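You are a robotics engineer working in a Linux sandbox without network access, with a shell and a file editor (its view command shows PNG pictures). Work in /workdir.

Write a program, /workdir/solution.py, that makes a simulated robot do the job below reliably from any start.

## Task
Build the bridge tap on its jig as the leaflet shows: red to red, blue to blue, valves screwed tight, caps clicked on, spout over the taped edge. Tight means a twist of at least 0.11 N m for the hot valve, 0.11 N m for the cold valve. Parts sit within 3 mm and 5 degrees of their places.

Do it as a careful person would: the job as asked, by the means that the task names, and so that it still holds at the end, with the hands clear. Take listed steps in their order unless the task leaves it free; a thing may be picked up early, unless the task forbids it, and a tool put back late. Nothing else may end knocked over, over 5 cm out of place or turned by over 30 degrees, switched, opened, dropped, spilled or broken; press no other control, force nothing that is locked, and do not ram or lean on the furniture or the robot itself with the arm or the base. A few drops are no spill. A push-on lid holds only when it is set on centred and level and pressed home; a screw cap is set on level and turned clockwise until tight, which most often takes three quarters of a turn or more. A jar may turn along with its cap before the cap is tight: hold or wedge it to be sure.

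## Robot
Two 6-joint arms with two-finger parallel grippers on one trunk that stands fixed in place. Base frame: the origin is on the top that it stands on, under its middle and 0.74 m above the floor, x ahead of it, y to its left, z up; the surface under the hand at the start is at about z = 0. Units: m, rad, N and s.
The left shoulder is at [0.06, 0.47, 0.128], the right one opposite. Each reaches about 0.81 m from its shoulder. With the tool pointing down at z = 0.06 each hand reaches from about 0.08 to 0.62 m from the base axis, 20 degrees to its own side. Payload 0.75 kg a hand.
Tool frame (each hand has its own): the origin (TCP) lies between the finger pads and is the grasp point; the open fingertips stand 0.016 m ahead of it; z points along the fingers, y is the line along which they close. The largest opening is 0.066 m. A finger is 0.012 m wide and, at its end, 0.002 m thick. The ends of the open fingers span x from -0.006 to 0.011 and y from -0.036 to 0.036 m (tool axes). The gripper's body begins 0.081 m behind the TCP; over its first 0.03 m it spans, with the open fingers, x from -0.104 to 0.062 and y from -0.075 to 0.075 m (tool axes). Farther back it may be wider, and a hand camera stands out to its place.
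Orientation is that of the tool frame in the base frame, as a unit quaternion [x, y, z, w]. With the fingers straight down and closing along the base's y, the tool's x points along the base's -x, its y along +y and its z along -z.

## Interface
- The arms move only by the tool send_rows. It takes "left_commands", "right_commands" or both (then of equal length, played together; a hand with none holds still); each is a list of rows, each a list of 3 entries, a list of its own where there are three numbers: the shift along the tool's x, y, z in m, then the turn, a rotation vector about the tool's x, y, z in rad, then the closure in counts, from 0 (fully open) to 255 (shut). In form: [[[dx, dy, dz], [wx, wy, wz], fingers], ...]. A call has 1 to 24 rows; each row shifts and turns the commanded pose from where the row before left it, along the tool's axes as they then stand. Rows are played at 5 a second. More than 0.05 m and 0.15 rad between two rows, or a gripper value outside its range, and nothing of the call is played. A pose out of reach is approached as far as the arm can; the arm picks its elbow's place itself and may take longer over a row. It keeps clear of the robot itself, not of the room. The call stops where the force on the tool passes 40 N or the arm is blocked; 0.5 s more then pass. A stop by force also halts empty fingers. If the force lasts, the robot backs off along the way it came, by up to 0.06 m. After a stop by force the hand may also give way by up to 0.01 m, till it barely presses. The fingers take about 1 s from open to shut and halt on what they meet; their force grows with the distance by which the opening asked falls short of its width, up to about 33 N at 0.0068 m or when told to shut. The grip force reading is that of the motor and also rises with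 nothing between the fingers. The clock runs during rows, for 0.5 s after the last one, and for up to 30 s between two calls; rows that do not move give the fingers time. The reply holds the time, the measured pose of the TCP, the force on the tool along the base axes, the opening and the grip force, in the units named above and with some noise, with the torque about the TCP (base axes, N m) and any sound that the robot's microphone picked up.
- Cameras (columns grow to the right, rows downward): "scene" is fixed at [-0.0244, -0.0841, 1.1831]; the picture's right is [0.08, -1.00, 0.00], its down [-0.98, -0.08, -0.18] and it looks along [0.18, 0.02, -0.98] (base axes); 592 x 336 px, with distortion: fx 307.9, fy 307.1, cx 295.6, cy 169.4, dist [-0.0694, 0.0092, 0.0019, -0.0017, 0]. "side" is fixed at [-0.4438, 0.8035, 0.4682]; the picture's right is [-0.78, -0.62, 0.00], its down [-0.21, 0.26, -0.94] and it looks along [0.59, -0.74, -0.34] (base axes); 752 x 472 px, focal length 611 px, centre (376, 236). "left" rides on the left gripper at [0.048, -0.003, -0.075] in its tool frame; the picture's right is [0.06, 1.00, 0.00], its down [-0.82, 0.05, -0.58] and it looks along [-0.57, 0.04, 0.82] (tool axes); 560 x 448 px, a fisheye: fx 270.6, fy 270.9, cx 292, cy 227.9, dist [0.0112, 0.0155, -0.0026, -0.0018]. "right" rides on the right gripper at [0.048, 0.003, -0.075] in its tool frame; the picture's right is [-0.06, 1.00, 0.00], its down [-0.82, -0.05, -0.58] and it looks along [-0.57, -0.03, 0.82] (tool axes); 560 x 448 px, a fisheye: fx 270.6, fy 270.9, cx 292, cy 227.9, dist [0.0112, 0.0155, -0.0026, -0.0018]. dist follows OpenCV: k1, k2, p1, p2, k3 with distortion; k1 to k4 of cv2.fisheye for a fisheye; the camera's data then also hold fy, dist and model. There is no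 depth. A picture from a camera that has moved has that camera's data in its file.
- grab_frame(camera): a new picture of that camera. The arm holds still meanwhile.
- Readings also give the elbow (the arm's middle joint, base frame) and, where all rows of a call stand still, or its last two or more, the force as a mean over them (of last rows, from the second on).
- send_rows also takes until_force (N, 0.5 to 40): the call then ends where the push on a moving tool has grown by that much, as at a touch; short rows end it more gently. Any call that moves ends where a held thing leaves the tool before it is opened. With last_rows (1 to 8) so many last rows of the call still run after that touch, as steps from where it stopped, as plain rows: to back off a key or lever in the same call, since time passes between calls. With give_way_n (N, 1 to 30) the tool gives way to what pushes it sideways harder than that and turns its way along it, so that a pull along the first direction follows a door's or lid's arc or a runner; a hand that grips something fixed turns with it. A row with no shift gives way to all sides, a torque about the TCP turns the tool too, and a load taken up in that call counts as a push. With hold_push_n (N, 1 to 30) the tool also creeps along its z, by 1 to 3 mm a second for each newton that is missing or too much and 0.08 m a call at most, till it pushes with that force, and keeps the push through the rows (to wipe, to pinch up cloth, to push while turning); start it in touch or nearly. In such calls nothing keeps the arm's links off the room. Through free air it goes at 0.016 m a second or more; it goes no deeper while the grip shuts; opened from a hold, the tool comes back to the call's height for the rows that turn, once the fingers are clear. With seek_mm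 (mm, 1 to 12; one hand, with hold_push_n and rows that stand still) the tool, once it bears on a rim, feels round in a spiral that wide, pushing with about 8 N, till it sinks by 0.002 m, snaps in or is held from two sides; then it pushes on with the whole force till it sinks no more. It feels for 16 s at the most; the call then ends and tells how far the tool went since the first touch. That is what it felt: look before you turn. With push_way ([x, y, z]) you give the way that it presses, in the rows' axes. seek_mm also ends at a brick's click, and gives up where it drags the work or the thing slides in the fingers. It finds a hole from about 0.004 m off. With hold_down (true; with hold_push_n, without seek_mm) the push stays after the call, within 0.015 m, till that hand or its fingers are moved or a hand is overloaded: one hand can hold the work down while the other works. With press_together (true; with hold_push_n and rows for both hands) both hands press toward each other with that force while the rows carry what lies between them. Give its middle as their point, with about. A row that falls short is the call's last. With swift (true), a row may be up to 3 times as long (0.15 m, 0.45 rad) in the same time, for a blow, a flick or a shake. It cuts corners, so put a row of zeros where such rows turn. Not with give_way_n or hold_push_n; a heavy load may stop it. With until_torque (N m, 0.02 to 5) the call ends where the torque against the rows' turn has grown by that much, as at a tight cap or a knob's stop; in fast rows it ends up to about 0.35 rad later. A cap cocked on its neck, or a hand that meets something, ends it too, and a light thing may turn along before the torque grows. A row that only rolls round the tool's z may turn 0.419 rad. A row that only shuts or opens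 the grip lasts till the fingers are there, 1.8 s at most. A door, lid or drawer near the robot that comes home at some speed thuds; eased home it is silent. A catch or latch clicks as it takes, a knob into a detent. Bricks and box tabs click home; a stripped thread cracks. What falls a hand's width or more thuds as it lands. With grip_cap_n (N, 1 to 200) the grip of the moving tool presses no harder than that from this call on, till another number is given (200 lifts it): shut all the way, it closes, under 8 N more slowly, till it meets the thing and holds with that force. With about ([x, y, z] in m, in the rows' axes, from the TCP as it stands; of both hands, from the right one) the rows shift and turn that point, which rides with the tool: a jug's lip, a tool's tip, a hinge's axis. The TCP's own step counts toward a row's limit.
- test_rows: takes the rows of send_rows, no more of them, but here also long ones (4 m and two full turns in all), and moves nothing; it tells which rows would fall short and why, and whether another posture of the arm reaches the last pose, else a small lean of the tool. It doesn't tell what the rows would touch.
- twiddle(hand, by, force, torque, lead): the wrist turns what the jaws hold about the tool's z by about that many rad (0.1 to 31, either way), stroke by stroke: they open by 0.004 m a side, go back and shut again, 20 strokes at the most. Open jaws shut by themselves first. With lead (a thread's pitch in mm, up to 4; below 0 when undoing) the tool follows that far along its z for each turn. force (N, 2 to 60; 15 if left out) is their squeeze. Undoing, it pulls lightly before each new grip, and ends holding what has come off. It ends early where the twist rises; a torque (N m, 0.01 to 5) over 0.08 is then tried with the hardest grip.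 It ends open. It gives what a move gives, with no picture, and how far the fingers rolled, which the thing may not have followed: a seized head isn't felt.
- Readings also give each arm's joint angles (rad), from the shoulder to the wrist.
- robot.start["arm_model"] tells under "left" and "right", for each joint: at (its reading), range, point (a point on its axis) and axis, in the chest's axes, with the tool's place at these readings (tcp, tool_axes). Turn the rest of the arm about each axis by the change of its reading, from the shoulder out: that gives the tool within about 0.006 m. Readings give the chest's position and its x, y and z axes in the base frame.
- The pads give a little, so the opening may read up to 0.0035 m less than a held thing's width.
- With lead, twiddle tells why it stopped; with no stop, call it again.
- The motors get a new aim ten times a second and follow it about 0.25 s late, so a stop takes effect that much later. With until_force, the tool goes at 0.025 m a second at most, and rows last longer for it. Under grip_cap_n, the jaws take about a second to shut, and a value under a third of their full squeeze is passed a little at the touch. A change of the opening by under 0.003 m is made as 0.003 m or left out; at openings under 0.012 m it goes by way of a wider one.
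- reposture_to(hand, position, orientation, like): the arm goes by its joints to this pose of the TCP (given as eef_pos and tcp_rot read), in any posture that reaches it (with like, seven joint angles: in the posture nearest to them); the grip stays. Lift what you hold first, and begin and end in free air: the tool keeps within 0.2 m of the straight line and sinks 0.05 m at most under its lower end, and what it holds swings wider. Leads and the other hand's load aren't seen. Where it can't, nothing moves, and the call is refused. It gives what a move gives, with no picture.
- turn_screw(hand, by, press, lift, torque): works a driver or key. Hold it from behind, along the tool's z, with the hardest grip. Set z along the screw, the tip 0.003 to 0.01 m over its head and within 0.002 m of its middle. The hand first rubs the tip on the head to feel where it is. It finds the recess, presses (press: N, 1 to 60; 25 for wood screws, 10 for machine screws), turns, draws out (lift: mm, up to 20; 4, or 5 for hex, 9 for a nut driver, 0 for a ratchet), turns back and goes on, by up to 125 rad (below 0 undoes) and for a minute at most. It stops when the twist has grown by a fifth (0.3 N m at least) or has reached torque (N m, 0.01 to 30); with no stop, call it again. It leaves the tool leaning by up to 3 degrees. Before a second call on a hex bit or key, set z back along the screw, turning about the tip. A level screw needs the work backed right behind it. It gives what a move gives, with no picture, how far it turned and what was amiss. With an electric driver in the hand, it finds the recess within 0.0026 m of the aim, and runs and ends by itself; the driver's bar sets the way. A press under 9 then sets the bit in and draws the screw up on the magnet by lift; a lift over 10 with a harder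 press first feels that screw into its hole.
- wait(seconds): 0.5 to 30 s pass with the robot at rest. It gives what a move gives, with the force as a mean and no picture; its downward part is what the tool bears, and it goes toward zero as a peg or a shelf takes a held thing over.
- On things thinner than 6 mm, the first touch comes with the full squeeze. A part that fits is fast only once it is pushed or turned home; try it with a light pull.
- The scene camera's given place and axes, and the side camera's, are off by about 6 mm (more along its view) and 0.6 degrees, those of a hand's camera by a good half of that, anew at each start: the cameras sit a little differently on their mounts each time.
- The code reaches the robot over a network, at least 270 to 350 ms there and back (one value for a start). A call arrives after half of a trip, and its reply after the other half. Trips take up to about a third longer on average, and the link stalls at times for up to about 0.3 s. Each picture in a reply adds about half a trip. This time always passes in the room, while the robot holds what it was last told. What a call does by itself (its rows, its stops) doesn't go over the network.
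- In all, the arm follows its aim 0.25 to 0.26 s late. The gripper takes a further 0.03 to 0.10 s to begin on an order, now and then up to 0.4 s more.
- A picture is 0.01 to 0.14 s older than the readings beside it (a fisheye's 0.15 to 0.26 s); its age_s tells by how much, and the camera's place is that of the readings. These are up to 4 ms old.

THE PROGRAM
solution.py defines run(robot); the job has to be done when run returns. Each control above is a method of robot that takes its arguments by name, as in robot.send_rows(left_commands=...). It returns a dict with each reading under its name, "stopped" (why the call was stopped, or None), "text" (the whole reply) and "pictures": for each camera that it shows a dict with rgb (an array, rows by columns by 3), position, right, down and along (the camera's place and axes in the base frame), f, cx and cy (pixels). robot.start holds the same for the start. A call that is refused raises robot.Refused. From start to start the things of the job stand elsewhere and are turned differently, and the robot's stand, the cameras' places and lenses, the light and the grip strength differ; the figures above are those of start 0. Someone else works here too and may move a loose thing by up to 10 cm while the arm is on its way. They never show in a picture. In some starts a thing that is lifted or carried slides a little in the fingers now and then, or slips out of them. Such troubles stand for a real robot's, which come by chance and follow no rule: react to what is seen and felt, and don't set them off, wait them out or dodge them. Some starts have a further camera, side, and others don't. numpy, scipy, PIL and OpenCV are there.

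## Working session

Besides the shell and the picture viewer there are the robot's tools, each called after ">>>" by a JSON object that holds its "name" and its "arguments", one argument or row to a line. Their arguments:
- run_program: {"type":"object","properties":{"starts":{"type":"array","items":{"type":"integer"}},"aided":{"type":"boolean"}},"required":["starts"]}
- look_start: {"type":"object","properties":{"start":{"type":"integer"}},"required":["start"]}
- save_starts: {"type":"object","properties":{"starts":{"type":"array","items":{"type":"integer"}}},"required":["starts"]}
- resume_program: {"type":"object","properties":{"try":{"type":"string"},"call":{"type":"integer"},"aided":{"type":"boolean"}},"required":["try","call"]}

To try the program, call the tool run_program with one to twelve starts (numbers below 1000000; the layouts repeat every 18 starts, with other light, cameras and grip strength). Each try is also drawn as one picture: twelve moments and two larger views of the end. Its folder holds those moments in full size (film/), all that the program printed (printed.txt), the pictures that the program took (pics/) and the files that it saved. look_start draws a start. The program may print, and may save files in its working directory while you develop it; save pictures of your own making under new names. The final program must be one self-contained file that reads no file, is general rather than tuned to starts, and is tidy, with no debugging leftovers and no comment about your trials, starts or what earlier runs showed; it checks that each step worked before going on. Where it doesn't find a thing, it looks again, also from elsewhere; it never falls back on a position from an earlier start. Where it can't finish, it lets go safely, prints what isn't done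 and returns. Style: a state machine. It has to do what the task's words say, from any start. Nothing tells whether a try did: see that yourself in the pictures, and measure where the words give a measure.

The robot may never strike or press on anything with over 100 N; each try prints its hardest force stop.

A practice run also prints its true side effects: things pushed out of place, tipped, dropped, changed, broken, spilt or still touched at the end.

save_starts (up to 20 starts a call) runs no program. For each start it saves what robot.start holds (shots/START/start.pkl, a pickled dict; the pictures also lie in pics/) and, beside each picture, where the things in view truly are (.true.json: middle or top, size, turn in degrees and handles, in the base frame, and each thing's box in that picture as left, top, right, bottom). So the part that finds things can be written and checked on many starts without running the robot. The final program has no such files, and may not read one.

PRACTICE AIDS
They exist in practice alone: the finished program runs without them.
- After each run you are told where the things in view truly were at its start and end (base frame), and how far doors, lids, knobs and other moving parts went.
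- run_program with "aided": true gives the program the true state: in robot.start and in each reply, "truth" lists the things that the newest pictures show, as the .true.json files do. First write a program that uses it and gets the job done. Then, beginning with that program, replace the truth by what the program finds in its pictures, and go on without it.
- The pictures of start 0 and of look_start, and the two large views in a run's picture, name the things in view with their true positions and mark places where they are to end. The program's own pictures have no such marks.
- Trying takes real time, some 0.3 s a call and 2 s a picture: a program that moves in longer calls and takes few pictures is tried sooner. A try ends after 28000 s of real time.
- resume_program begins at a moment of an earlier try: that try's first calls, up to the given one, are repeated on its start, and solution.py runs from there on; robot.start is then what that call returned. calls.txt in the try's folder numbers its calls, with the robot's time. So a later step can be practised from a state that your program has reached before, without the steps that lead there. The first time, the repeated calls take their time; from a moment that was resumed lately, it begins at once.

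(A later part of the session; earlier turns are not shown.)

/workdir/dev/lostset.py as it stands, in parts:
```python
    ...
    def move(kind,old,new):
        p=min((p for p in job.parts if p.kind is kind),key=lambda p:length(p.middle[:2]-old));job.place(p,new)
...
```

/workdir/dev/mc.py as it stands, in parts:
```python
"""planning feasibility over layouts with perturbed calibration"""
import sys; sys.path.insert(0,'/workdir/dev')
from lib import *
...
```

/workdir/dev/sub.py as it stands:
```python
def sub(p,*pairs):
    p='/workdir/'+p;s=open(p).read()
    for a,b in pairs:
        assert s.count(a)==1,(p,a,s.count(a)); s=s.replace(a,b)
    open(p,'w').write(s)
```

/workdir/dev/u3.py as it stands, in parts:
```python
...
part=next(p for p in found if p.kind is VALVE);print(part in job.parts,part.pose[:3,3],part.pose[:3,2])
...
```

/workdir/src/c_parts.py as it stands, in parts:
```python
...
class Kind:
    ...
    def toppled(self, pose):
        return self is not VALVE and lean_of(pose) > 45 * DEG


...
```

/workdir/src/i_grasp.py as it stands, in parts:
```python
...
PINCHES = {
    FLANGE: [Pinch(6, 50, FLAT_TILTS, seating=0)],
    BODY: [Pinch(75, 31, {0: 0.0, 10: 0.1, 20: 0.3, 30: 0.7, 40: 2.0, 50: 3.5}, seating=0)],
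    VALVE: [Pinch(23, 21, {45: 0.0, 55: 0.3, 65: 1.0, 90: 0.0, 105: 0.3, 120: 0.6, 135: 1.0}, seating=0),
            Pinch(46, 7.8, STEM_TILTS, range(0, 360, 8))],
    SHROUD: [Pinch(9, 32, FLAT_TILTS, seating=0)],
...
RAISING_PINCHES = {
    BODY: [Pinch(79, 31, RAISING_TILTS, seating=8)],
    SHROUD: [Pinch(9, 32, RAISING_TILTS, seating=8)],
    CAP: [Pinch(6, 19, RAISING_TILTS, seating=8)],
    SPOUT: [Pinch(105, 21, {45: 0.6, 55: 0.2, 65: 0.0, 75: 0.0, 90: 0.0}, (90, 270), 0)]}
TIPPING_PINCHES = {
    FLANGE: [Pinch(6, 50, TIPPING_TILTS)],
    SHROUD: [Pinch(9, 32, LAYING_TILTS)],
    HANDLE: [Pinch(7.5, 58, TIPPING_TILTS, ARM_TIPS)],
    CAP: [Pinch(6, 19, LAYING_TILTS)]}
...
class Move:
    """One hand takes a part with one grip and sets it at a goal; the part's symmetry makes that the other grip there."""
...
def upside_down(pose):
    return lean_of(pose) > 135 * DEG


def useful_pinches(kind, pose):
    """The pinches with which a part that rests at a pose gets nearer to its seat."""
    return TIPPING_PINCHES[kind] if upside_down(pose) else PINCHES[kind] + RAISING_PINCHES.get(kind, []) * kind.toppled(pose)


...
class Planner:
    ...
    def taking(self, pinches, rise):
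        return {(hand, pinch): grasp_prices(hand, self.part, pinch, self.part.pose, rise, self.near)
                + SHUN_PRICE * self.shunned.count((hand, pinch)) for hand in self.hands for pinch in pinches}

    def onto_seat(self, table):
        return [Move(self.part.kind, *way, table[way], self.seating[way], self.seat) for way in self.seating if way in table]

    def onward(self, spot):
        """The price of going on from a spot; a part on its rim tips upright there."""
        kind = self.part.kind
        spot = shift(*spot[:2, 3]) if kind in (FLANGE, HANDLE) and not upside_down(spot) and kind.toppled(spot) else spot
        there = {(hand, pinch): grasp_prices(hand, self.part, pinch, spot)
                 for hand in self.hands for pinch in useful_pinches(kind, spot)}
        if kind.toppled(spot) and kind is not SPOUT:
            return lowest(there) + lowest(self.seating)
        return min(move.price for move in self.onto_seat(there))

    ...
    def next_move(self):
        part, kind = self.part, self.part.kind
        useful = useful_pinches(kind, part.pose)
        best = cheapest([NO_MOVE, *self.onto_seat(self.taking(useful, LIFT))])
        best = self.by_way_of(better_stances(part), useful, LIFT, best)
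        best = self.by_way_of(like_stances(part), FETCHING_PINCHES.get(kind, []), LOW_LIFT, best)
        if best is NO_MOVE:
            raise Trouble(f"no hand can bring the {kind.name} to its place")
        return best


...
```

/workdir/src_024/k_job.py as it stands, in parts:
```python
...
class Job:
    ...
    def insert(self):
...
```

```bash
cd /workdir && cat src/c_parts.py; diff src_024/i_grasp.py src/i_grasp.py | head -5; cat src_024/i_grasp.py
```

```text
# ---------------------------------------------------------------- the things of the job (mm)

PEG_Y = 0.09
BOARD_TOP = 0.03
PARTS_BOARD_TOP = 0.022


def jig_shape():
    solids = [prism(rectangle(0, 0, 120, 300), 1.7, 30, pitch=6, weights=(0.3, 0.2, 0.5), top=rectangle(-0.4, 0, 119, 298.7))]
    for sign in (1, -1):
        solids.append(prism(rectangle(-45.9, sign * 90, 20, 44.1), 30, 30.1, pitch=3, weights=(0, 0, 1.5)))
        solids.append(Lathe([(7.3, 30, 0), (7.15, 30, 1), (7.15, 77.5, 0.5), (5.25, 80, 0.5), (0, 80, 0)],
                            shift(y=sign * PEG_Y), pitch=3))
    return Shape(solids)


def finger_shape(opening):
    """Both fingers, in the tool's frame."""
    corners = [(8.15, 0, 16), (-1.8, 0, 15.8), (-22.9, 5.4, -48), (19.5, 4.6, -38.4),
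               (8.15, 1.85, 16), (-1.8, 1.85, 15.8), (-22.9, 22, -48), (19.5, 23.6, -38.4)]
    return Shape([Block([(x, sign * (y + opening / MM / 2), z) for x, y, z in corners],
                        [(0, 1, 2), (1, 2, 1), (4, 7, 1), (0, 4, 1)], pitch=1.5) for sign in (1, -1)])


JIG = jig_shape()

JIG_PIECES = [box((-60, 60), (-150, 150), (0, 30)), box((-80, -60), (-10, 10), (0, 14)), box((60, 80), (-10, 10), (0, 14)),
              post(7, 30, 80, shift(y=PEG_Y)), post(7, 30, 80, shift(y=-PEG_Y))]
TABLE_PIECES = [box((-1000, 1000), (-1000, 1000), (-500, 0))]
FIXED_PIECES = [box((735, 900), (-1000, 1000), (0, 1000)),
                post(52, 0, 45), post(30, 0, 110), box((-18, 18), (-18, 18), (0, 700), shift(z=0.08) @ about_y(-0.29))]
FOOT_PIECES = [post(102, -130, -50), box((-60, 60), (-60, 60), (-130, 45)), box((-190, 0), (-105, 105), (-130, -50))]

PARTS_BOARD = Shape([prism(rectangle(0, 0, 190, 140), 1, 22, pitch=6, weights=(0.4, 0.2, 0.6))]
                    + [Lathe([(7.71, 22, 0), (7.7, 22.05, 3), (0, 22.05, 0)], shift(x, -0.01)) for x in (-0.01, -0.065)])
PARTS_BOARD_PIECES = [box((-95, 95), (-70, 70), (0, 22)), post(7, 0, 50, shift(0.055, 0.04))]
SPOUT_ON_BOARD = shift(0.055, 0.04, 0.0225) @ about_z(-90 * DEG) @ about_y(3 * DEG)
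LEAFLET_LEAN = about_y(30 * DEG)
LEAFLET = Shape([prism(rectangle(0.2, 0, 0.4, 424), 0, 302.5, LEAFLET_LEAN, pitch=10)])
LEAFLET_PIECES = [box((-4, 30), (-216, 216), (0, 308), LEAFLET_LEAN), box((110, 195), (-216, 216), (0, 180))]


class Kind:
    """A kind of part. Its frame has its origin under the middle of its foot and z along the way that it goes on.

    Its clarity is the share of its edges that a picture shows as a rule; chrome mirrors what is round it.
    Its symmetry is the least turn about z that leaves it the same, in degrees; 0 for a round part.
    Its stances are the ways in which it can rest on the table, the usual one first.
    Its mark is a ring of points on it that are red or blue."""

    def __init__(self, name, clarity, solids, pieces, stances, symmetry=0, mark=None):
        self.name, self.clarity, self.shape, self.pieces, self.symmetry = name, clarity, Shape(solids), pieces, symmetry * DEG
        self.balls = np.vstack([rim_balls(piece) for piece in pieces])
        self.mark = mark
        self.height = self.balls[:, 2].max()
        self.middle = (self.balls[:, :3].min(0) + self.balls[:, :3].max(0)) / 2
        self.span = np.linalg.norm(self.balls[:, :3] - self.middle, axis=1).max()
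        self.stances = [self.resting(stance) for stance in stances]

    def resting(self, attitude):
        """The pose with this attitude that touches the table and has the middle over the origin."""
        return shift(*-apply(attitude, self.middle)[:2], -apply(attitude, self.balls[:, :3])[:, 2].min()) @ attitude

    def headings(self, stance, error):
        """So many turns of a stance about the vertical that one of them is off by no more than the error at the rim."""
        period = min(self.symmetry, np.pi) if abs(stance[2, 2]) > 0.9 else 2 * np.pi
        return np.arange(0, period + 1e-9, 2 * error / self.span)

    def toppled(self, pose):
        return self is not VALVE and lean_of(pose) > 45 * DEG


def rim_balls(piece):
    """Points along the rims of a round obstacle, as balls of no size."""
    pose, (radius, _, half), _ = piece
    angles = np.arange(0, 360, 45 if radius > 0.012 else 90) * DEG
    points = [(radius * np.cos(a), radius * np.sin(a), z) for z in np.linspace(-half, half, 2 + int(half / 0.02)) for a in angles]
    return np.column_stack([apply(pose, points), np.zeros(len(points))])


def circle(radius, height, pose=np.eye(4)):
    return apply(pose, [(radius * MM * np.cos(a), radius * MM * np.sin(a), height * MM) for a in np.arange(16) * np.pi / 8])


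def tube(radius, low, high, pose, **options):
    return Lathe([(0, low, 0), (radius, low, 0), (radius, high, 0), (0, high, 0)], pose, **options)


UPRIGHT, ON_RIM, LYING, OVERTURNED = (about_y(angle * DEG) for angle in (0, 67, 90, 180))
ARMS = [shift(z=0.008) @ about_z(k * 90 * DEG) @ about_y(90 * DEG) for k in range(4)]
PILLARS = [shift(y=PEG_Y), shift(y=-PEG_Y)]
BRIDGE = [shift(z=0.06) @ about_x(sign * 90 * DEG) for sign in (1, -1)]
BEND = [shift(0.0555, 0, 0.127) @ about_y((k + 0.5) * 18 * DEG) @ shift(-0.0553) for k in range(10)]
OUTLET = shift(0.111, 0, 0.127)
HEXAGON = [(11 * np.cos(a), 11 * np.sin(a)) for a in (np.arange(6) + 0.5) * 60 * DEG]

FLANGE = Kind("base flange", 0.76, [
    Lathe([(8.45, 0, 2), (25, 0, 0.6), (25, 8.7, 0.3), (23.3, 9.8, 0), (19.3, 11.4, 0), (16.45, 11.5, 0.3), (16.45, 16, 1),
           (7.7, 16, 2), (7.7, 1.5, 0), (8.45, 0.01, 0)])],
    [post(25, 0, 10), post(16.5, 10, 16)], [UPRIGHT, OVERTURNED])
BODY = Kind("tap body", 0.7, [
    *[Lathe([(0, 0, 0), (16, 0, 0.6), (16, 4, 0), (14.45, 12, 0), (14.45, 42, 0), (16, 48, 0), (16, 76, 1.5), (16, 88, 1.5),
             (16, 95, 0.6), (8.65, 95, 1.5), (8.65, 75, 0), (0, 75, 0)], pose, pitch=3, side=0.6) for pose in PILLARS],
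    *[tube(9, 12, 76, pose, pitch=4, side=0.6) for pose in BRIDGE],
    Lathe([(0, 48, 0), (15.45, 48, 0.5), (15.45, 85, 0.5), (7.8, 85, 1), (7.8, 103, 1), (7.8, 113, 1), (7.8, 120.5, 0),
           (6.3, 122, 1), (0, 122, 0)])],
    [*[post(16, 0, 95, pose) for pose in PILLARS], post(9, -74, 74, BRIDGE[0]), post(15.5, 48, 85), post(8, 85, 122)],
    [UPRIGHT, LYING], 360, circle(15, 82, PILLARS[0]))
VALVE = Kind("valve", 0.66, [
    Lathe([(0, 0, 0), (6, 0, 0.5), (7, 1.1, 0.3), (7, 16, 0), (0, 16, 0)]), prism(HEXAGON, 16, 28, weights=(1, 0.6, 1)),
    Lathe([(0, 28, 0), (8.6, 28, 1), (8.6, 33.6, 1), (3.9, 33.6, 0.5), (3.9, 61.4, 0), (3.3, 62, 1), (0, 62, 0)])],
    [post(7.5, 0, 16), post(9.5, 16, 34), post(4, 34, 62)], [LYING], mark=circle(8.3, 31))
SHROUD = Kind("valve shroud", 0.72, [
    Lathe([(12.7, 0, 1), (16, 0, 0.8), (16, 15.1, -0.3), (14.3, 19.8, 0), (10.8, 22.8, 0), (4.35, 23, 3), (4.35, 22.5, 0),
           (12.7, 14, 0), (12.7, 0.01, 0)])],
    [post(16, 0, 23)], [UPRIGHT, OVERTURNED, LYING])
HANDLE = Kind("cross handle", 0.54, [
    Lathe([(5.2, 0, 2.5), (9.45, 0, 1), (10.4, 1.7, 0), (10.4, 14.3, 0), (9.45, 16, 1), (4.2, 16, 2.5), (4.2, 1.7, 0),
           (5.2, 0.01, 0)], side=0.5),
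    *[Lathe([(0, 8, 0), (3.45, 8, 0), (3.45, 18.6, 0), (5.5, 22.6, 0), (5.5, 26.1, 0), (2.8, 29, 0.3), (0, 29, 0)], pose, 1.5)
      for pose in ARMS]],
    [post(10.5, 0, 16), *[post(4.5, 16, 29, pose) for pose in ARMS]], [UPRIGHT, OVERTURNED], 90)
CAP = Kind("index cap", 0.8, [
    Lathe([(0, 7, 0), (4, 7, 0), (4, 1, 1), (5, 0, 2), (9.35, 0, 1), (9.35, 10.4, 0.5), (6.3, 13.2, 0), (0, 14, 0)], pitch=1.5)],
    [post(9.5, 0, 14)], [UPRIGHT, OVERTURNED, LYING], mark=circle(6.5, 7))
RING = Kind("bearing ring", 0.8, [Lathe([(8.85, 0, 0), (15.55, 0, 0.4), (15.55, 9, 1), (8.85, 9, 1), (8.85, 0.01, 0)], side=0.4)],
            [post(15.5, 0, 9)], [UPRIGHT])
SPOUT = Kind("spout", 0.7, [
    Lathe([(0, 0, 0), (14.55, 0, 0.7), (14.55, 36, 0.4), (10.5, 43.5, 0.3), (10.5, 127, 0), (0, 127, 0)], pitch=3),
    *[tube(10.5, -8.8, 8.8, pose, pitch=4) for pose in BEND],
    Lathe([(0, -28.5, 0), (11.8, -28.5, 0.7), (11.8, -14.6, 0.5), (10.5, -14.6, 0), (10.5, 0, 0), (0, 0, 0)], OUTLET, 3)],
    [post(14.5, 0, 40), post(10.5, 40, 127), *[post(11, -10, 10, pose) for pose in BEND], post(12, -29, 0, OUTLET)],
    [about_x(90 * DEG), about_x(-90 * DEG)], 360)
SMALL_KINDS = [FLANGE, VALVE, SHROUD, HANDLE, CAP, RING]


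class Step:
    """One line of the leaflet: a part and its seat in the jig's frame.

    The part meets what takes it at the entry height above its seat, and slides down to the rest height (mm).
    A valve or cap that has got there may be fast to the body, and is never lifted again."""

    def __init__(self, kind, end, height, entry, rest=0, marked=False, yaw=0):
        self.kind, self.colour = kind, end if marked else None
        self.name = f"{kind.name} ({end})" if end else kind.name
        self.seat = shift(0, {"red": PEG_Y, "blue": -PEG_Y, None: 0}[end], height * MM) @ about_z(yaw * DEG)
        self.entry, self.rest = entry * MM, rest * MM
        self.fast = self.tight = self.done = False
        self.part, self.troubles, self.moves = None, 0, 0


def leaflet_steps():
    ends = ("red", "blue")
    return [*[Step(FLANGE, end, 30, 50) for end in ends], Step(BODY, None, 46, 34),
            *[Step(VALVE, end, 125, 16, 6, marked=True) for end in ends], *[Step(SHROUD, end, 141, 46) for end in ends],
            *[Step(HANDLE, end, 164, 23) for end in ends], *[Step(CAP, end, 180, 7, 2, marked=True) for end in ends],
            Step(RING, None, 131, 37), Step(SPOUT, None, 140, 28, yaw=180)]


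class Part:
    """A part that has been seen, and how plainly. One that is not sure still needs a close look."""

    def __init__(self, kind, pose, colour=None, merit=1.0):
        self.kind, self.pose, self.colour, self.merit, self.sure = kind, pose, colour, merit, False

    @property
    def middle(self):
        return apply(self.pose, self.kind.middle)

    def turned_over(self):
        return Part(self.kind, self.pose @ shift(z=self.kind.height) @ OVERTURNED, self.colour)

    def clashes(self, other):
        """Whether two sightings cannot both be true; a part may lie across the flat ring."""
        small, large = sorted((self, other), key=lambda part: part.kind.span)
        room = Room()
        room.put(large, large.kind.pieces, large.pose)
        gap = room.gaps(np.append(small.middle, 0)[None, None])[0]
        return gap < (-0.001 if small.kind is RING else 0.005) or length(self.middle - other.middle) < 0.018
14c14
<     """A way to hold a part: across its axis, at a height where it is that wide (mm).
---
>     """A way to hold a part: at a height on its axis, where it is that wide (mm).
17c17


# ---------------------------------------------------------------- choosing a hand, a grasp and a way

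PINCH = np.array([0.0032, 0.0, 0.012])
FINGERTIP = np.array([0.0032, 0.0, 0.016])
PLAY_ROOMS = {0.015: 0.0, 0.008: 1.0, 0.004: 3.0, -0.003: 12.0}
STAND_OFF = 0.045
RELAY_PRICE, DEAD_END_PRICE = 3.0, 40.0
HEAVY_REACH = 0.47


class Pinch:
    """A way to hold a part: across its axis, at a height where it is that wide (mm).

    The fingers come from one of the azimuths, tilted off the axis by one of the tilts, each of which has a price.
    Putting the part on its seat with this hold has a further price.
    The grips are the tool's poses in the part's frame, by tilt, by the side that the camera is on, and by azimuth."""

    def __init__(self, height, width, tilts, azimuths=range(0, 360, 15), seating=0.0):
        self.height, self.width, self.seating = height * MM, width * MM, seating
        self.prices = np.array(list(tilts.values()))[:, None] + [0, 0.3]
        places = {tilt: UP * MM * (height + 4 * (height < 12 and tilt < 90) * np.sin(tilt * DEG)) for tilt in tilts}
        self.grips = np.array([[[tool_pose(place, azimuth * DEG, tilt * DEG, roll) @ frame(-PINCH) for azimuth in azimuths]
                                for roll in (0, np.pi)] for tilt, place in places.items()])


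FLAT_TILTS = {0: 0.0, 10: 0.1, 20: 0.5, 30: 1.5, 40: 4.0}
TOPPLED_TILTS = {40: 0.5, 45: 0.0, 50: 0.3, 90: 0.0, 130: 0.3, 135: 0.0, 140: 0.5, 170: 0.1}
TIPPING_TILTS = dict.fromkeys(range(122, 138, 2), 0.0)
PINCHES = {
    FLANGE: [Pinch(6, 50, FLAT_TILTS)],
    BODY: [Pinch(75, 31, {0: 0.0, 10: 0.1, 20: 0.3, 30: 0.7, 40: 2.0, 50: 3.5})],
    VALVE: [Pinch(23, 21, {45: 0.0, 55: 0.3, 65: 1.0, 90: 0.0, 105: 0.3, 120: 0.6, 135: 1.0}),
            Pinch(46, 7.8, {60: 4.0, 75: 3.5, 90: 3.0, 105: 3.5, 120: 4.0}, range(0, 360, 8), np.inf)],
    SHROUD: [Pinch(9, 32, FLAT_TILTS)],
    HANDLE: [Pinch(8.5, 21, {0: 0.0, 10: 0.1, 20: 1.5}, range(45, 360, 90))],
    CAP: [Pinch(7, 19, FLAT_TILTS)],
    RING: [Pinch(6, 31, FLAT_TILTS)],
    SPOUT: [Pinch(52, 21, {45: 1.0, 55: 0.3, 65: 0.0, 75: 0.0}, range(0, 360, 10))]}
RIGHTING_PINCHES = {
    FLANGE: Pinch(6, 50, TIPPING_TILTS, seating=np.inf),
    BODY: Pinch(79, 31, TOPPLED_TILTS, seating=8),
    SHROUD: Pinch(9, 32, TOPPLED_TILTS, seating=8),
    HANDLE: Pinch(7.5, 58, TIPPING_TILTS, range(0, 360, 90), np.inf),
    CAP: Pinch(6, 19, TOPPLED_TILTS, seating=8),
    SPOUT: Pinch(105, 21, {45: 0.6, 55: 0.2, 65: 0.0, 75: 0.0, 90: 0.0}, (90, 270))}


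def grasp_prices(hand, part, pinch, pose, rise=0.04, hosts=()):
    """Prices by play room and grip for a part at a pose, from which it is lifted by the rise; infinite where it won't do.

    A play room below 0 stands for the least one, with the fingers allowed to brush what is next to the part."""
    tools = pose @ pinch.grips.reshape(-1, 4, 4)
    joints = hand.joints_for(np.array([tools, shift(z=rise) @ tools, tools @ shift(z=-STAND_OFF)]))
    margin = joint_margin(joints).min(0)
    good = np.nonzero((margin > 0.01) & (tools[:, 2, 2] < -0.2) & (np.ptp(joints, axis=0).max(1) < 0.8))[0]
    alone = Room()
    alone.put(part, part.kind.pieces, pose)
    good = good[hand.gaps(joints[0, good], pinch.width + max(PLAY_ROOMS), room=alone) > 0]
    prices = np.full((len(PLAY_ROOMS), len(tools)), np.inf)
    strain = (part.kind is BODY) * np.square((wrist_reach(joints[0]) - HEAVY_REACH).clip(0) / 0.035)
    for k, (play_room, extra) in enumerate(PLAY_ROOMS.items()):
        opening, clear = pinch.width + play_room, good
        for i in (0, 2):
            clear = clear[hand.gaps(joints[i, clear], opening, without=[part]) > 0]
        gaps = np.min([hand.gaps(joints[i, clear], opening, without=(part, "table", *hosts)) for i in (0, 1)], axis=0)
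        prices[k, clear] = (2.5 * np.exp(-margin[clear] / 0.12) + 3 * np.exp(-gaps / 0.006) + np.where(gaps > 0, extra, np.inf)
                            + np.abs(joints[0, clear]) @ [0, 0, 0, 0.2, 0, 0.1] + 12 * np.square(tools[clear, 2, 1])
                            + strain[clear])
        if prices.min() < 2:
            break
    return prices.reshape(-1, *pinch.grips.shape[:3])


class Move:
    """One hand takes a part with one grip and sets it at a goal; the part's symmetry makes that the other grip there."""

    def __init__(self, hand, kind, pinch, taking, setting, goal, final=True):
        start, end = taking.min(0), setting.min(0)
        if kind.symmetry == 2 * np.pi:
            start = end = np.maximum(start, end)
        totals = start.min(2) + end.min(2) + pinch.prices
        index = np.unravel_index(totals.argmin(), totals.shape)
        first, last = (*index, start[index].argmin()), (*index, end[index].argmin())
        self.hand, self.pinch, self.goal, self.price, self.final = hand, pinch, goal, totals[index], final
        self.grip, self.goal_grip = pinch.grips[first], pinch.grips[last]
        self.opening, self.goal_opening = (pinch.width + max(list(PLAY_ROOMS)[prices[(slice(None), *at)].argmin()], 0.004)
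                                           for prices, at in ((taking, first), (setting, last)))


def cheapest(moves):
    return min(moves, key=lambda move: move.price)


def upside_down(pose):
    return lean_of(pose) > 135 * DEG


def resting_poses(part):
    """Ways to set a part down. One that is upside down goes on its side, or on its rim so that it tips the right way up."""
    kind = part.kind
    stances = [stance for stance in kind.stances if kind is SPOUT or not kind.toppled(stance)]
    if upside_down(part.pose):
        stances = [kind.resting(ON_RIM if kind in (FLANGE, HANDLE) else LYING)]
    turns = [range(0, 360 if abs(stance[2, 2]) < 0.5 else max(round(kind.symmetry / DEG), 1), 45) for stance in stances]
    return [about_z(yaw * DEG) @ stance for stance, yaws in zip(stances, turns) for yaw in yaws]


def free_spots(room, part):
    """Poses on the table with room all round, those between the arms first."""
    poses = np.array([frame(spot) @ rest for spot in grid((0.1, 0.52), (-0.35, 0.35), 0.035)
                      for rest in resting_poses(part)]).reshape(-1, 4, 4)
    points = part.kind.balls[:, :3] @ poses[:, :3, :3].transpose(0, 2, 1) + poses[:, None, :3, 3]
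    gaps = room.gaps(np.dstack([points, np.zeros(points.shape[:2])]), (part, "table"))
    far = np.hypot(poses[:, 0, 3] - 0.06, np.abs(poses[:, 1, 3]) + 0.47)
    return [poses[i] for i in np.argsort(far - 2 * gaps) if gaps[i] > (0.045 if upside_down(part.pose) else 0.022)]


def over(pose, seat, reach=0.012):
    return length(pose[:2, 3] - seat[:2, 3]) < reach


def plan_move(hands, part, seat, entry, hosts):
    """The next move for a part: onto its seat, or else to a spot from which a hand can bring it there."""
    kind, near = part.kind, hosts if over(part.pose, seat) else ()
    pinches = PINCHES[kind] + ([RIGHTING_PINCHES[kind]] if kind.toppled(part.pose) and kind in RIGHTING_PINCHES else [])
    taking = {(hand, pinch): grasp_prices(hand, part, pinch, part.pose, hosts=near) for hand in hands for pinch in pinches}
    seating = {(hand, pinch): grasp_prices(hand, part, pinch, seat, entry + 0.03, hosts) + pinch.seating
               for hand, pinch in taking if np.isfinite(pinch.seating)}

    def onto_seat(prices):
        return cheapest(Move(hand, kind, pinch, prices[hand, pinch], seating[hand, pinch], seat) for hand, pinch in seating)

    best = onto_seat(taking)
    least = RELAY_PRICE + sum(min((prices.min((0, 3)) + pinch.prices).min() for (_, pinch), prices in table.items())
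                              for table in (taking, seating))
    ways = [way for way, prices in taking.items() if np.isfinite(prices).any()]
    for count, spot in enumerate(free_spots(hands[0].room, part)[:400] if best.price > least + 1 else ()):
        there = {(hand, pinch): grasp_prices(hand, part, pinch, spot) for hand, pinch in {*ways, *seating}}
        first = cheapest(Move(hand, kind, pinch, taking[hand, pinch], there[hand, pinch], spot, False) for hand, pinch in ways)
        first.price += RELAY_PRICE + (0 if upside_down(part.pose) else min(onto_seat(there).price, DEAD_END_PRICE))
        best = cheapest([best, first])
        if best.price < least + 1.5 + 0.03 * count:
            break
    if not np.isfinite(best.price):
        raise Trouble(f"no hand can bring the {kind.name} to its place")
    return best


def plan_descent(hands, place, opening, point=np.zeros(3), tilts=(0,)):
    """A hand that brings a point of its tool to a place from above, its pose there, and a shift that takes it clear."""
    plans = []
    for hand in hands:
        outward = np.arctan2(*(place - hand.linkage.shoulder)[1::-1])
        for swing, tilt in ((swing * DEG, tilt * DEG) for swing in (0, -25, 25) for tilt in tilts):
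            goal = tool_pose(place, outward + swing, tilt) @ frame(-point)
            for back, up in ((0, 0.055), (0.02, 0.05), (0.04, 0.04), (0.05, 0.025), (0.06, 0.012)):
                way_out = frame(turn(UP * (outward + swing)) @ [-back, 0, up])
                path = hand.line(shift(z=0.006) @ goal, way_out @ goal, 0.005)
                margin, gap = joint_margin(path).min(), hand.gaps(path, opening).min()
                if margin > 0 and gap > 0:
                    worth = min(margin, 0.3) + 10 * min(gap, 0.005) - back - 0.1 * abs(swing) - tilt
                    plans.append((worth, hand, goal, way_out))
    if not plans:
        raise Trouble("no hand reaches the part from above")
    return max(plans, key=lambda plan: plan[0])[1:]
```

```bash
cd /workdir && head -20 src/a_geometry.py && cat dev/sub.py && cat > /tmp/e1.py <<'EOF'
import sys; sys.path.insert(0,'/workdir/dev')
from sub import sub
sub('src/i_grasp.py',
("""RELAY_PRICE, DEAD_END_PRICE = 3.0, 40.0
""","""LIFT, LOW_LIFT = 0.04, 0.012
RELAY_PRICE, SHUN_PRICE, FETCH_PRICE, DEAD_END_PRICE = 3.0, 6.0, 9.0, 40.0
"""),
("def grasp_prices(hand, part, pinch, pose, rise=0.04, hosts=()):","def grasp_prices(hand, part, pinch, pose, rise=LIFT, hosts=()):"),
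('''    """One hand takes a part with one grip and sets it at a goal; the part's symmetry makes that the other grip there."""

    def __init__(self, hand, kind, pinch, taking, setting, goal, final=True):
''','''    """One hand takes a part with one grip, lifts it by the rise and sets it at a goal, which is its seat if the move is final.

    The part's symmetry makes the grip count as another one at the goal."""

    def __init__(self, kind, hand, pinch, taking, setting, goal, rise=LIFT, final=False):
'''),
("""        self.hand, self.pinch, self.goal, self.price, self.final = hand, pinch, goal, totals[index], final
""","""        self.hand, self.pinch, self.goal, self.rise, self.final, self.price = hand, pinch, goal, rise, final, totals[index]
"""),
("""def cheapest(moves):
""","""NO_MOVE = SimpleNamespace(price=np.inf)


def cheapest(moves):
"""),
("return TIPPING_PINCHES[kind] if upside_down(pose) else PINCHES[kind] + RAISING_PINCHES.get(kind, []) * kind.toppled(pose)",
 """if upside_down(pose):
        return TIPPING_PINCHES.get(kind, [])
    return PINCHES[kind] + RAISING_PINCHES.get(kind, []) * kind.toppled(pose)"""),
("return [Move(self.part.kind, *way, table[way], self.seating[way], self.seat) for way in self.seating if way in table]",
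 """return cheapest([NO_MOVE, *(Move(self.part.kind, *way, table[way], self.seating[way], self.seat, final=True)
                                    for way in self.seating if way in table)])"""),
("return min(move.price for move in self.onto_seat(there))","return self.onto_seat(there).price"),
("best = cheapest([NO_MOVE, *self.onto_seat(self.taking(useful, LIFT))])","best = self.onto_seat(self.taking(useful, LIFT))"),
)
EOF
python3 /tmp/e1.py; cat dev/mc.py; cat dev/mcd.py; cat dev/u3.py
```

```text
"""Builds the bridge tap on its jig, in the order of the leaflet.

Things are found and measured by fitting the edges of their shapes to the pictures. The arms are calibrated on the jig.
The job itself is the state machine in the class Job, at the end of this file.
"""
from functools import cached_property

import cv2
import numpy as np
from scipy.spatial import ConvexHull
from scipy.spatial.transform import Rotation

MM = 0.001
DEG = np.pi / 180
UP = np.array([0.0, 0.0, 1.0])


# ---------------------------------------------------------------- rigid motions

def turn(vector):
def sub(p,*pairs):
    p='/workdir/'+p;s=open(p).read()
    for a,b in pairs:
        assert s.count(a)==1,(p,a,s.count(a)); s=s.replace(a,b)
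    open(p,'w').write(s)
"""planning feasibility over layouts with perturbed calibration"""
import sys; sys.path.insert(0,'/workdir/dev')
from lib import *
import re,glob
exec(open('/workdir/dev/truthy.py').read())
array=np.array
FUR={};ERR=[]
for f in sorted(glob.glob('/workdir/runs/*/trace.txt')):
    s=int(re.search(r'start(\d+)',f).group(1))
    for l in open(f):
        if l.startswith('furniture'): FUR[s%18]=eval(l[10:])
for f in sorted(glob.glob('/workdir/runs/0[12]*/trace.txt')):
    txt=open(f).read();m=re.search(r'^jig \[[^\]]*\] \[([^\]]*)\] \[([^\]]*)\]',txt,re.M)
    if m:
        e=[np.array(g.split(),float)*1e-3 for g in m.groups()]
        if all(len(x)==18 for x in e): ERR.append(e)
class R:
    class Refused(Exception): pass
    def __init__(s,n): s.start=pickle.load(open(f'/workdir/shots/{n}/start.pkl','rb'))
def make(n,rng):
    job=Job(R(n))
    for h,e in zip(job.hands,ERR[rng.integers(len(ERR))]): h.errors=e.copy()
    off=frame(rng.normal(size=3)*[0.002,0.002,0])
    for name,(xy,yaw) in FUR[n].items():
        job.furniture[name]=off@shift(*xy*MM)@about_z(yaw*DEG);job.room.put(name,FURNITURE[name][-1],job.furniture[name])
    job.jig=job.furniture['jig']
    for p in true_parts(shot_truth(n)):
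        p.pose=off@p.pose if p.kind is not SPOUT else job.furniture['parts board']@SPOUT_ON_BOARD
        job.remember(p,True)
    return job
def trial(n,rng):
    job=make(n,rng);out=[]
    while job.choose()!=job.finish:
        st=job.step;txt=''
        try:
            for k in range(4):
                m=plan_move(job.hands,job.part,job.jig@st.seat,st.entry,job.hosts())
                txt+=f'{m.hand.side[0]}{m.price:.0f}'
                job.place(job.part,m.goal)
                if m.final: break
            else: txt+='LOOP'
        except Trouble as t: txt+='FAIL'
        job.place(job.part,job.jig@st.seat)
        if st.kind in (VALVE,CAP):
            try:
                h,g,w=plan_descent(job.hands,apply(job.jig@st.seat,(0,0,0.035)),WRENCH_OPENING) if st.kind is VALVE else plan_descent(job.hands,apply(job.jig@st.seat,(0,0,0.02)),0,FINGERTIP,(0,7,14))
                txt+='(%s t%.0f m%.2f b%.0f)'%(h.side[0],angle_between(g[:3,2],-UP)/DEG,joint_margin(h.joints_for(g)),length(w[:2,3])*1e3)
            except Trouble: txt+='NODESC'
        st.done=True;out.append(txt)
    return out
if __name__=='__main__':
    print(len(ERR))
    for n in map(int,sys.argv[2:]):
        rng=np.random.default_rng(n)
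        for k in range(int(sys.argv[1])): print(n,' '.join(trial(n,rng)),flush=True)
"""planning feasibility for parts that lie where they may have fallen"""
from mc import *
def part_gap(job,part,pose,skip=()):
    k=part.kind;pts=[]
    for pc,half,rd in k.pieces:
        for z in np.linspace(-half[2],half[2],max(2,int(half[2]/0.003))):
            pts+=list(apply(pc,[(half[0]*np.cos(a),half[0]*np.sin(a),z) for a in np.arange(12)*np.pi/6]))
    pts=apply(pose,np.array(pts))+0.0005*UP
    return job.room.gaps(np.column_stack([pts,np.zeros(len(pts))])[None],['table',part])[0]
def case(n,i,rng):
    job=make(n,rng)
    for st in job.steps[:i]:
        job.choose();job.place(job.part,job.jig@st.seat);st.done=True
    job.choose();st=job.step;part=job.part;kind=part.kind
    for _ in range(200):
        a=part.middle[:2]+rng.random()*((job.jig@st.seat)[:2,3]-part.middle[:2]);way=rng.normal(size=2)*0.045
        stance=kind.stances[rng.integers(len(kind.stances))];R=about_z(rng.random()*2*np.pi)@stance
        if abs(stance[2,2])<0.5 and kind.symmetry<6: R=R@about_z(rng.random()*2*np.pi)
        for level in (0,PARTS_BOARD_TOP,BOARD_TOP):
            if part_gap(job,part,shift(*a,level)@R)>0: break
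        else: continue
        touch=False;pose=shift(*a,level)@R
        for u in np.linspace(0,1,40):
            nxt=shift(*(a+u*way),level)@R
            if level and job.room.gaps(np.array([[[*(a+u*way),level-0.002,0]]]),['table',*job.parts])[0]>0:
                level=0;a=a+unit(way)*kind.span;nxt=shift(*(a+u*way),level)@R;pose=None
            if part_gap(job,part,nxt)<0: touch=True;break
            pose=nxt
        if pose is not None: break
    job.place(part,pose);return job,touch,level
def chain(job):
    st=job.step;txt='';worst=0
    try:
        for k in range(5):
            m=plan_move(job.hands,job.part,job.jig@st.seat,st.entry,job.hosts())
            txt+=f'{m.hand.side[0]}{m.price:.0f}/{m.pinch.width*1e3:.0f}+{(m.opening-m.pinch.width)*1e3:.0f} '
            goal=m.goal
            if not m.final and job.part.kind in(FLANGE,HANDLE) and 50*DEG<lean_of(goal)<80*DEG: goal=shift(*goal[:2,3])
            job.place(job.part,goal)
            if m.final: return txt
        return txt+'LOOP'
    except Trouble: return txt+'FAIL'
if __name__=='__main__':
    for seed in range(int(sys.argv[1]),int(sys.argv[2])):
        rng=np.random.default_rng(seed);n=seed%18;i=int(rng.integers(13));job,touch,level=case(n,i,rng);p=job.part;t=time.time()
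        d=f'{seed} {p.kind.name.replace(" ","_")} lean {lean_of(p.pose)/DEG:.0f} {"touch" if touch else "free"} level {level*1e3:.0f} at {np.round(p.middle[:2]*1e3)} jig {np.round(apply(inverse(job.jig),p.middle)[:2]*1e3)}'
        print(d,chain(job),'%.0fs'%(time.time()-t),flush=True)
from off import *
exec(open('truthy.py').read())
job,L=rebuild(24,111)
for p in true_parts(shot_truth(111)):
    p.pose=p.pose if p.kind is not SPOUT else job.furniture['parts board']@SPOUT_ON_BOARD
    job.remember(p,True)
for st in job.steps[:4]:
    job.choose();job.place(job.part,job.jig@st.seat);st.done=True
job.choose();job.forget(job.part)
hand,v=hand_view(job,*L[850]);P=np.array([0.278,-0.139,0])
found=find_parts(v,grid((-0.02,0.02),(-0.02,0.02),0.02)+P,SMALL_KINDS,Part(VALVE,np.eye(4)));job.take_stock(found,LIKELY)
part=next(p for p in found if p.kind is VALVE);print(part in job.parts,part.pose[:3,3],part.pose[:3,2])
st=job.step
m=plan_move(job.hands,part,job.jig@st.seat,st.entry,job.hosts());T=part.pose@m.grip
print(m.hand.side,m.price,m.final,m.pinch.width,m.opening,T[:3,3],T[:3,2],T[:3,1])
for h in job.hands:
    for pinch in PINCHES[VALVE]: print(h.side,pinch.width,grasp_prices(h,part,pinch,part.pose).min((2,3)).round(1).tolist())
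hand,v=hand_view(job,*L[854],m.opening);print(hand.side,(hand.pose@shift(z=STAND_OFF))[:3,3],hand.pose[:3,2],hand.pose[:3,1])
q,fit=sight_resting(v,part);print(fit.score,q[:3,3],q[:3,2])
H=next(p for p in found if p.kind is HANDLE);back=inverse(v.pose)
ims=[overlay(v,[(VALVE.shape,fit.pose),(HANDLE.shape,back@H.pose),(PARTS_BOARD,back@job.furniture['parts board']),(finger_shape(m.opening),back@q@m.grip)],3,[130,30,420,280])]
hand,v=hand_view(job,*L[866]);back=inverse(v.pose)
ims+=[overlay(v,[(VALVE.shape,back@q),(HANDLE.shape,back@H.pose),(PARTS_BOARD,back@job.furniture['parts board'])],3,[160,10,450,260])]
tile(ims,2)
```

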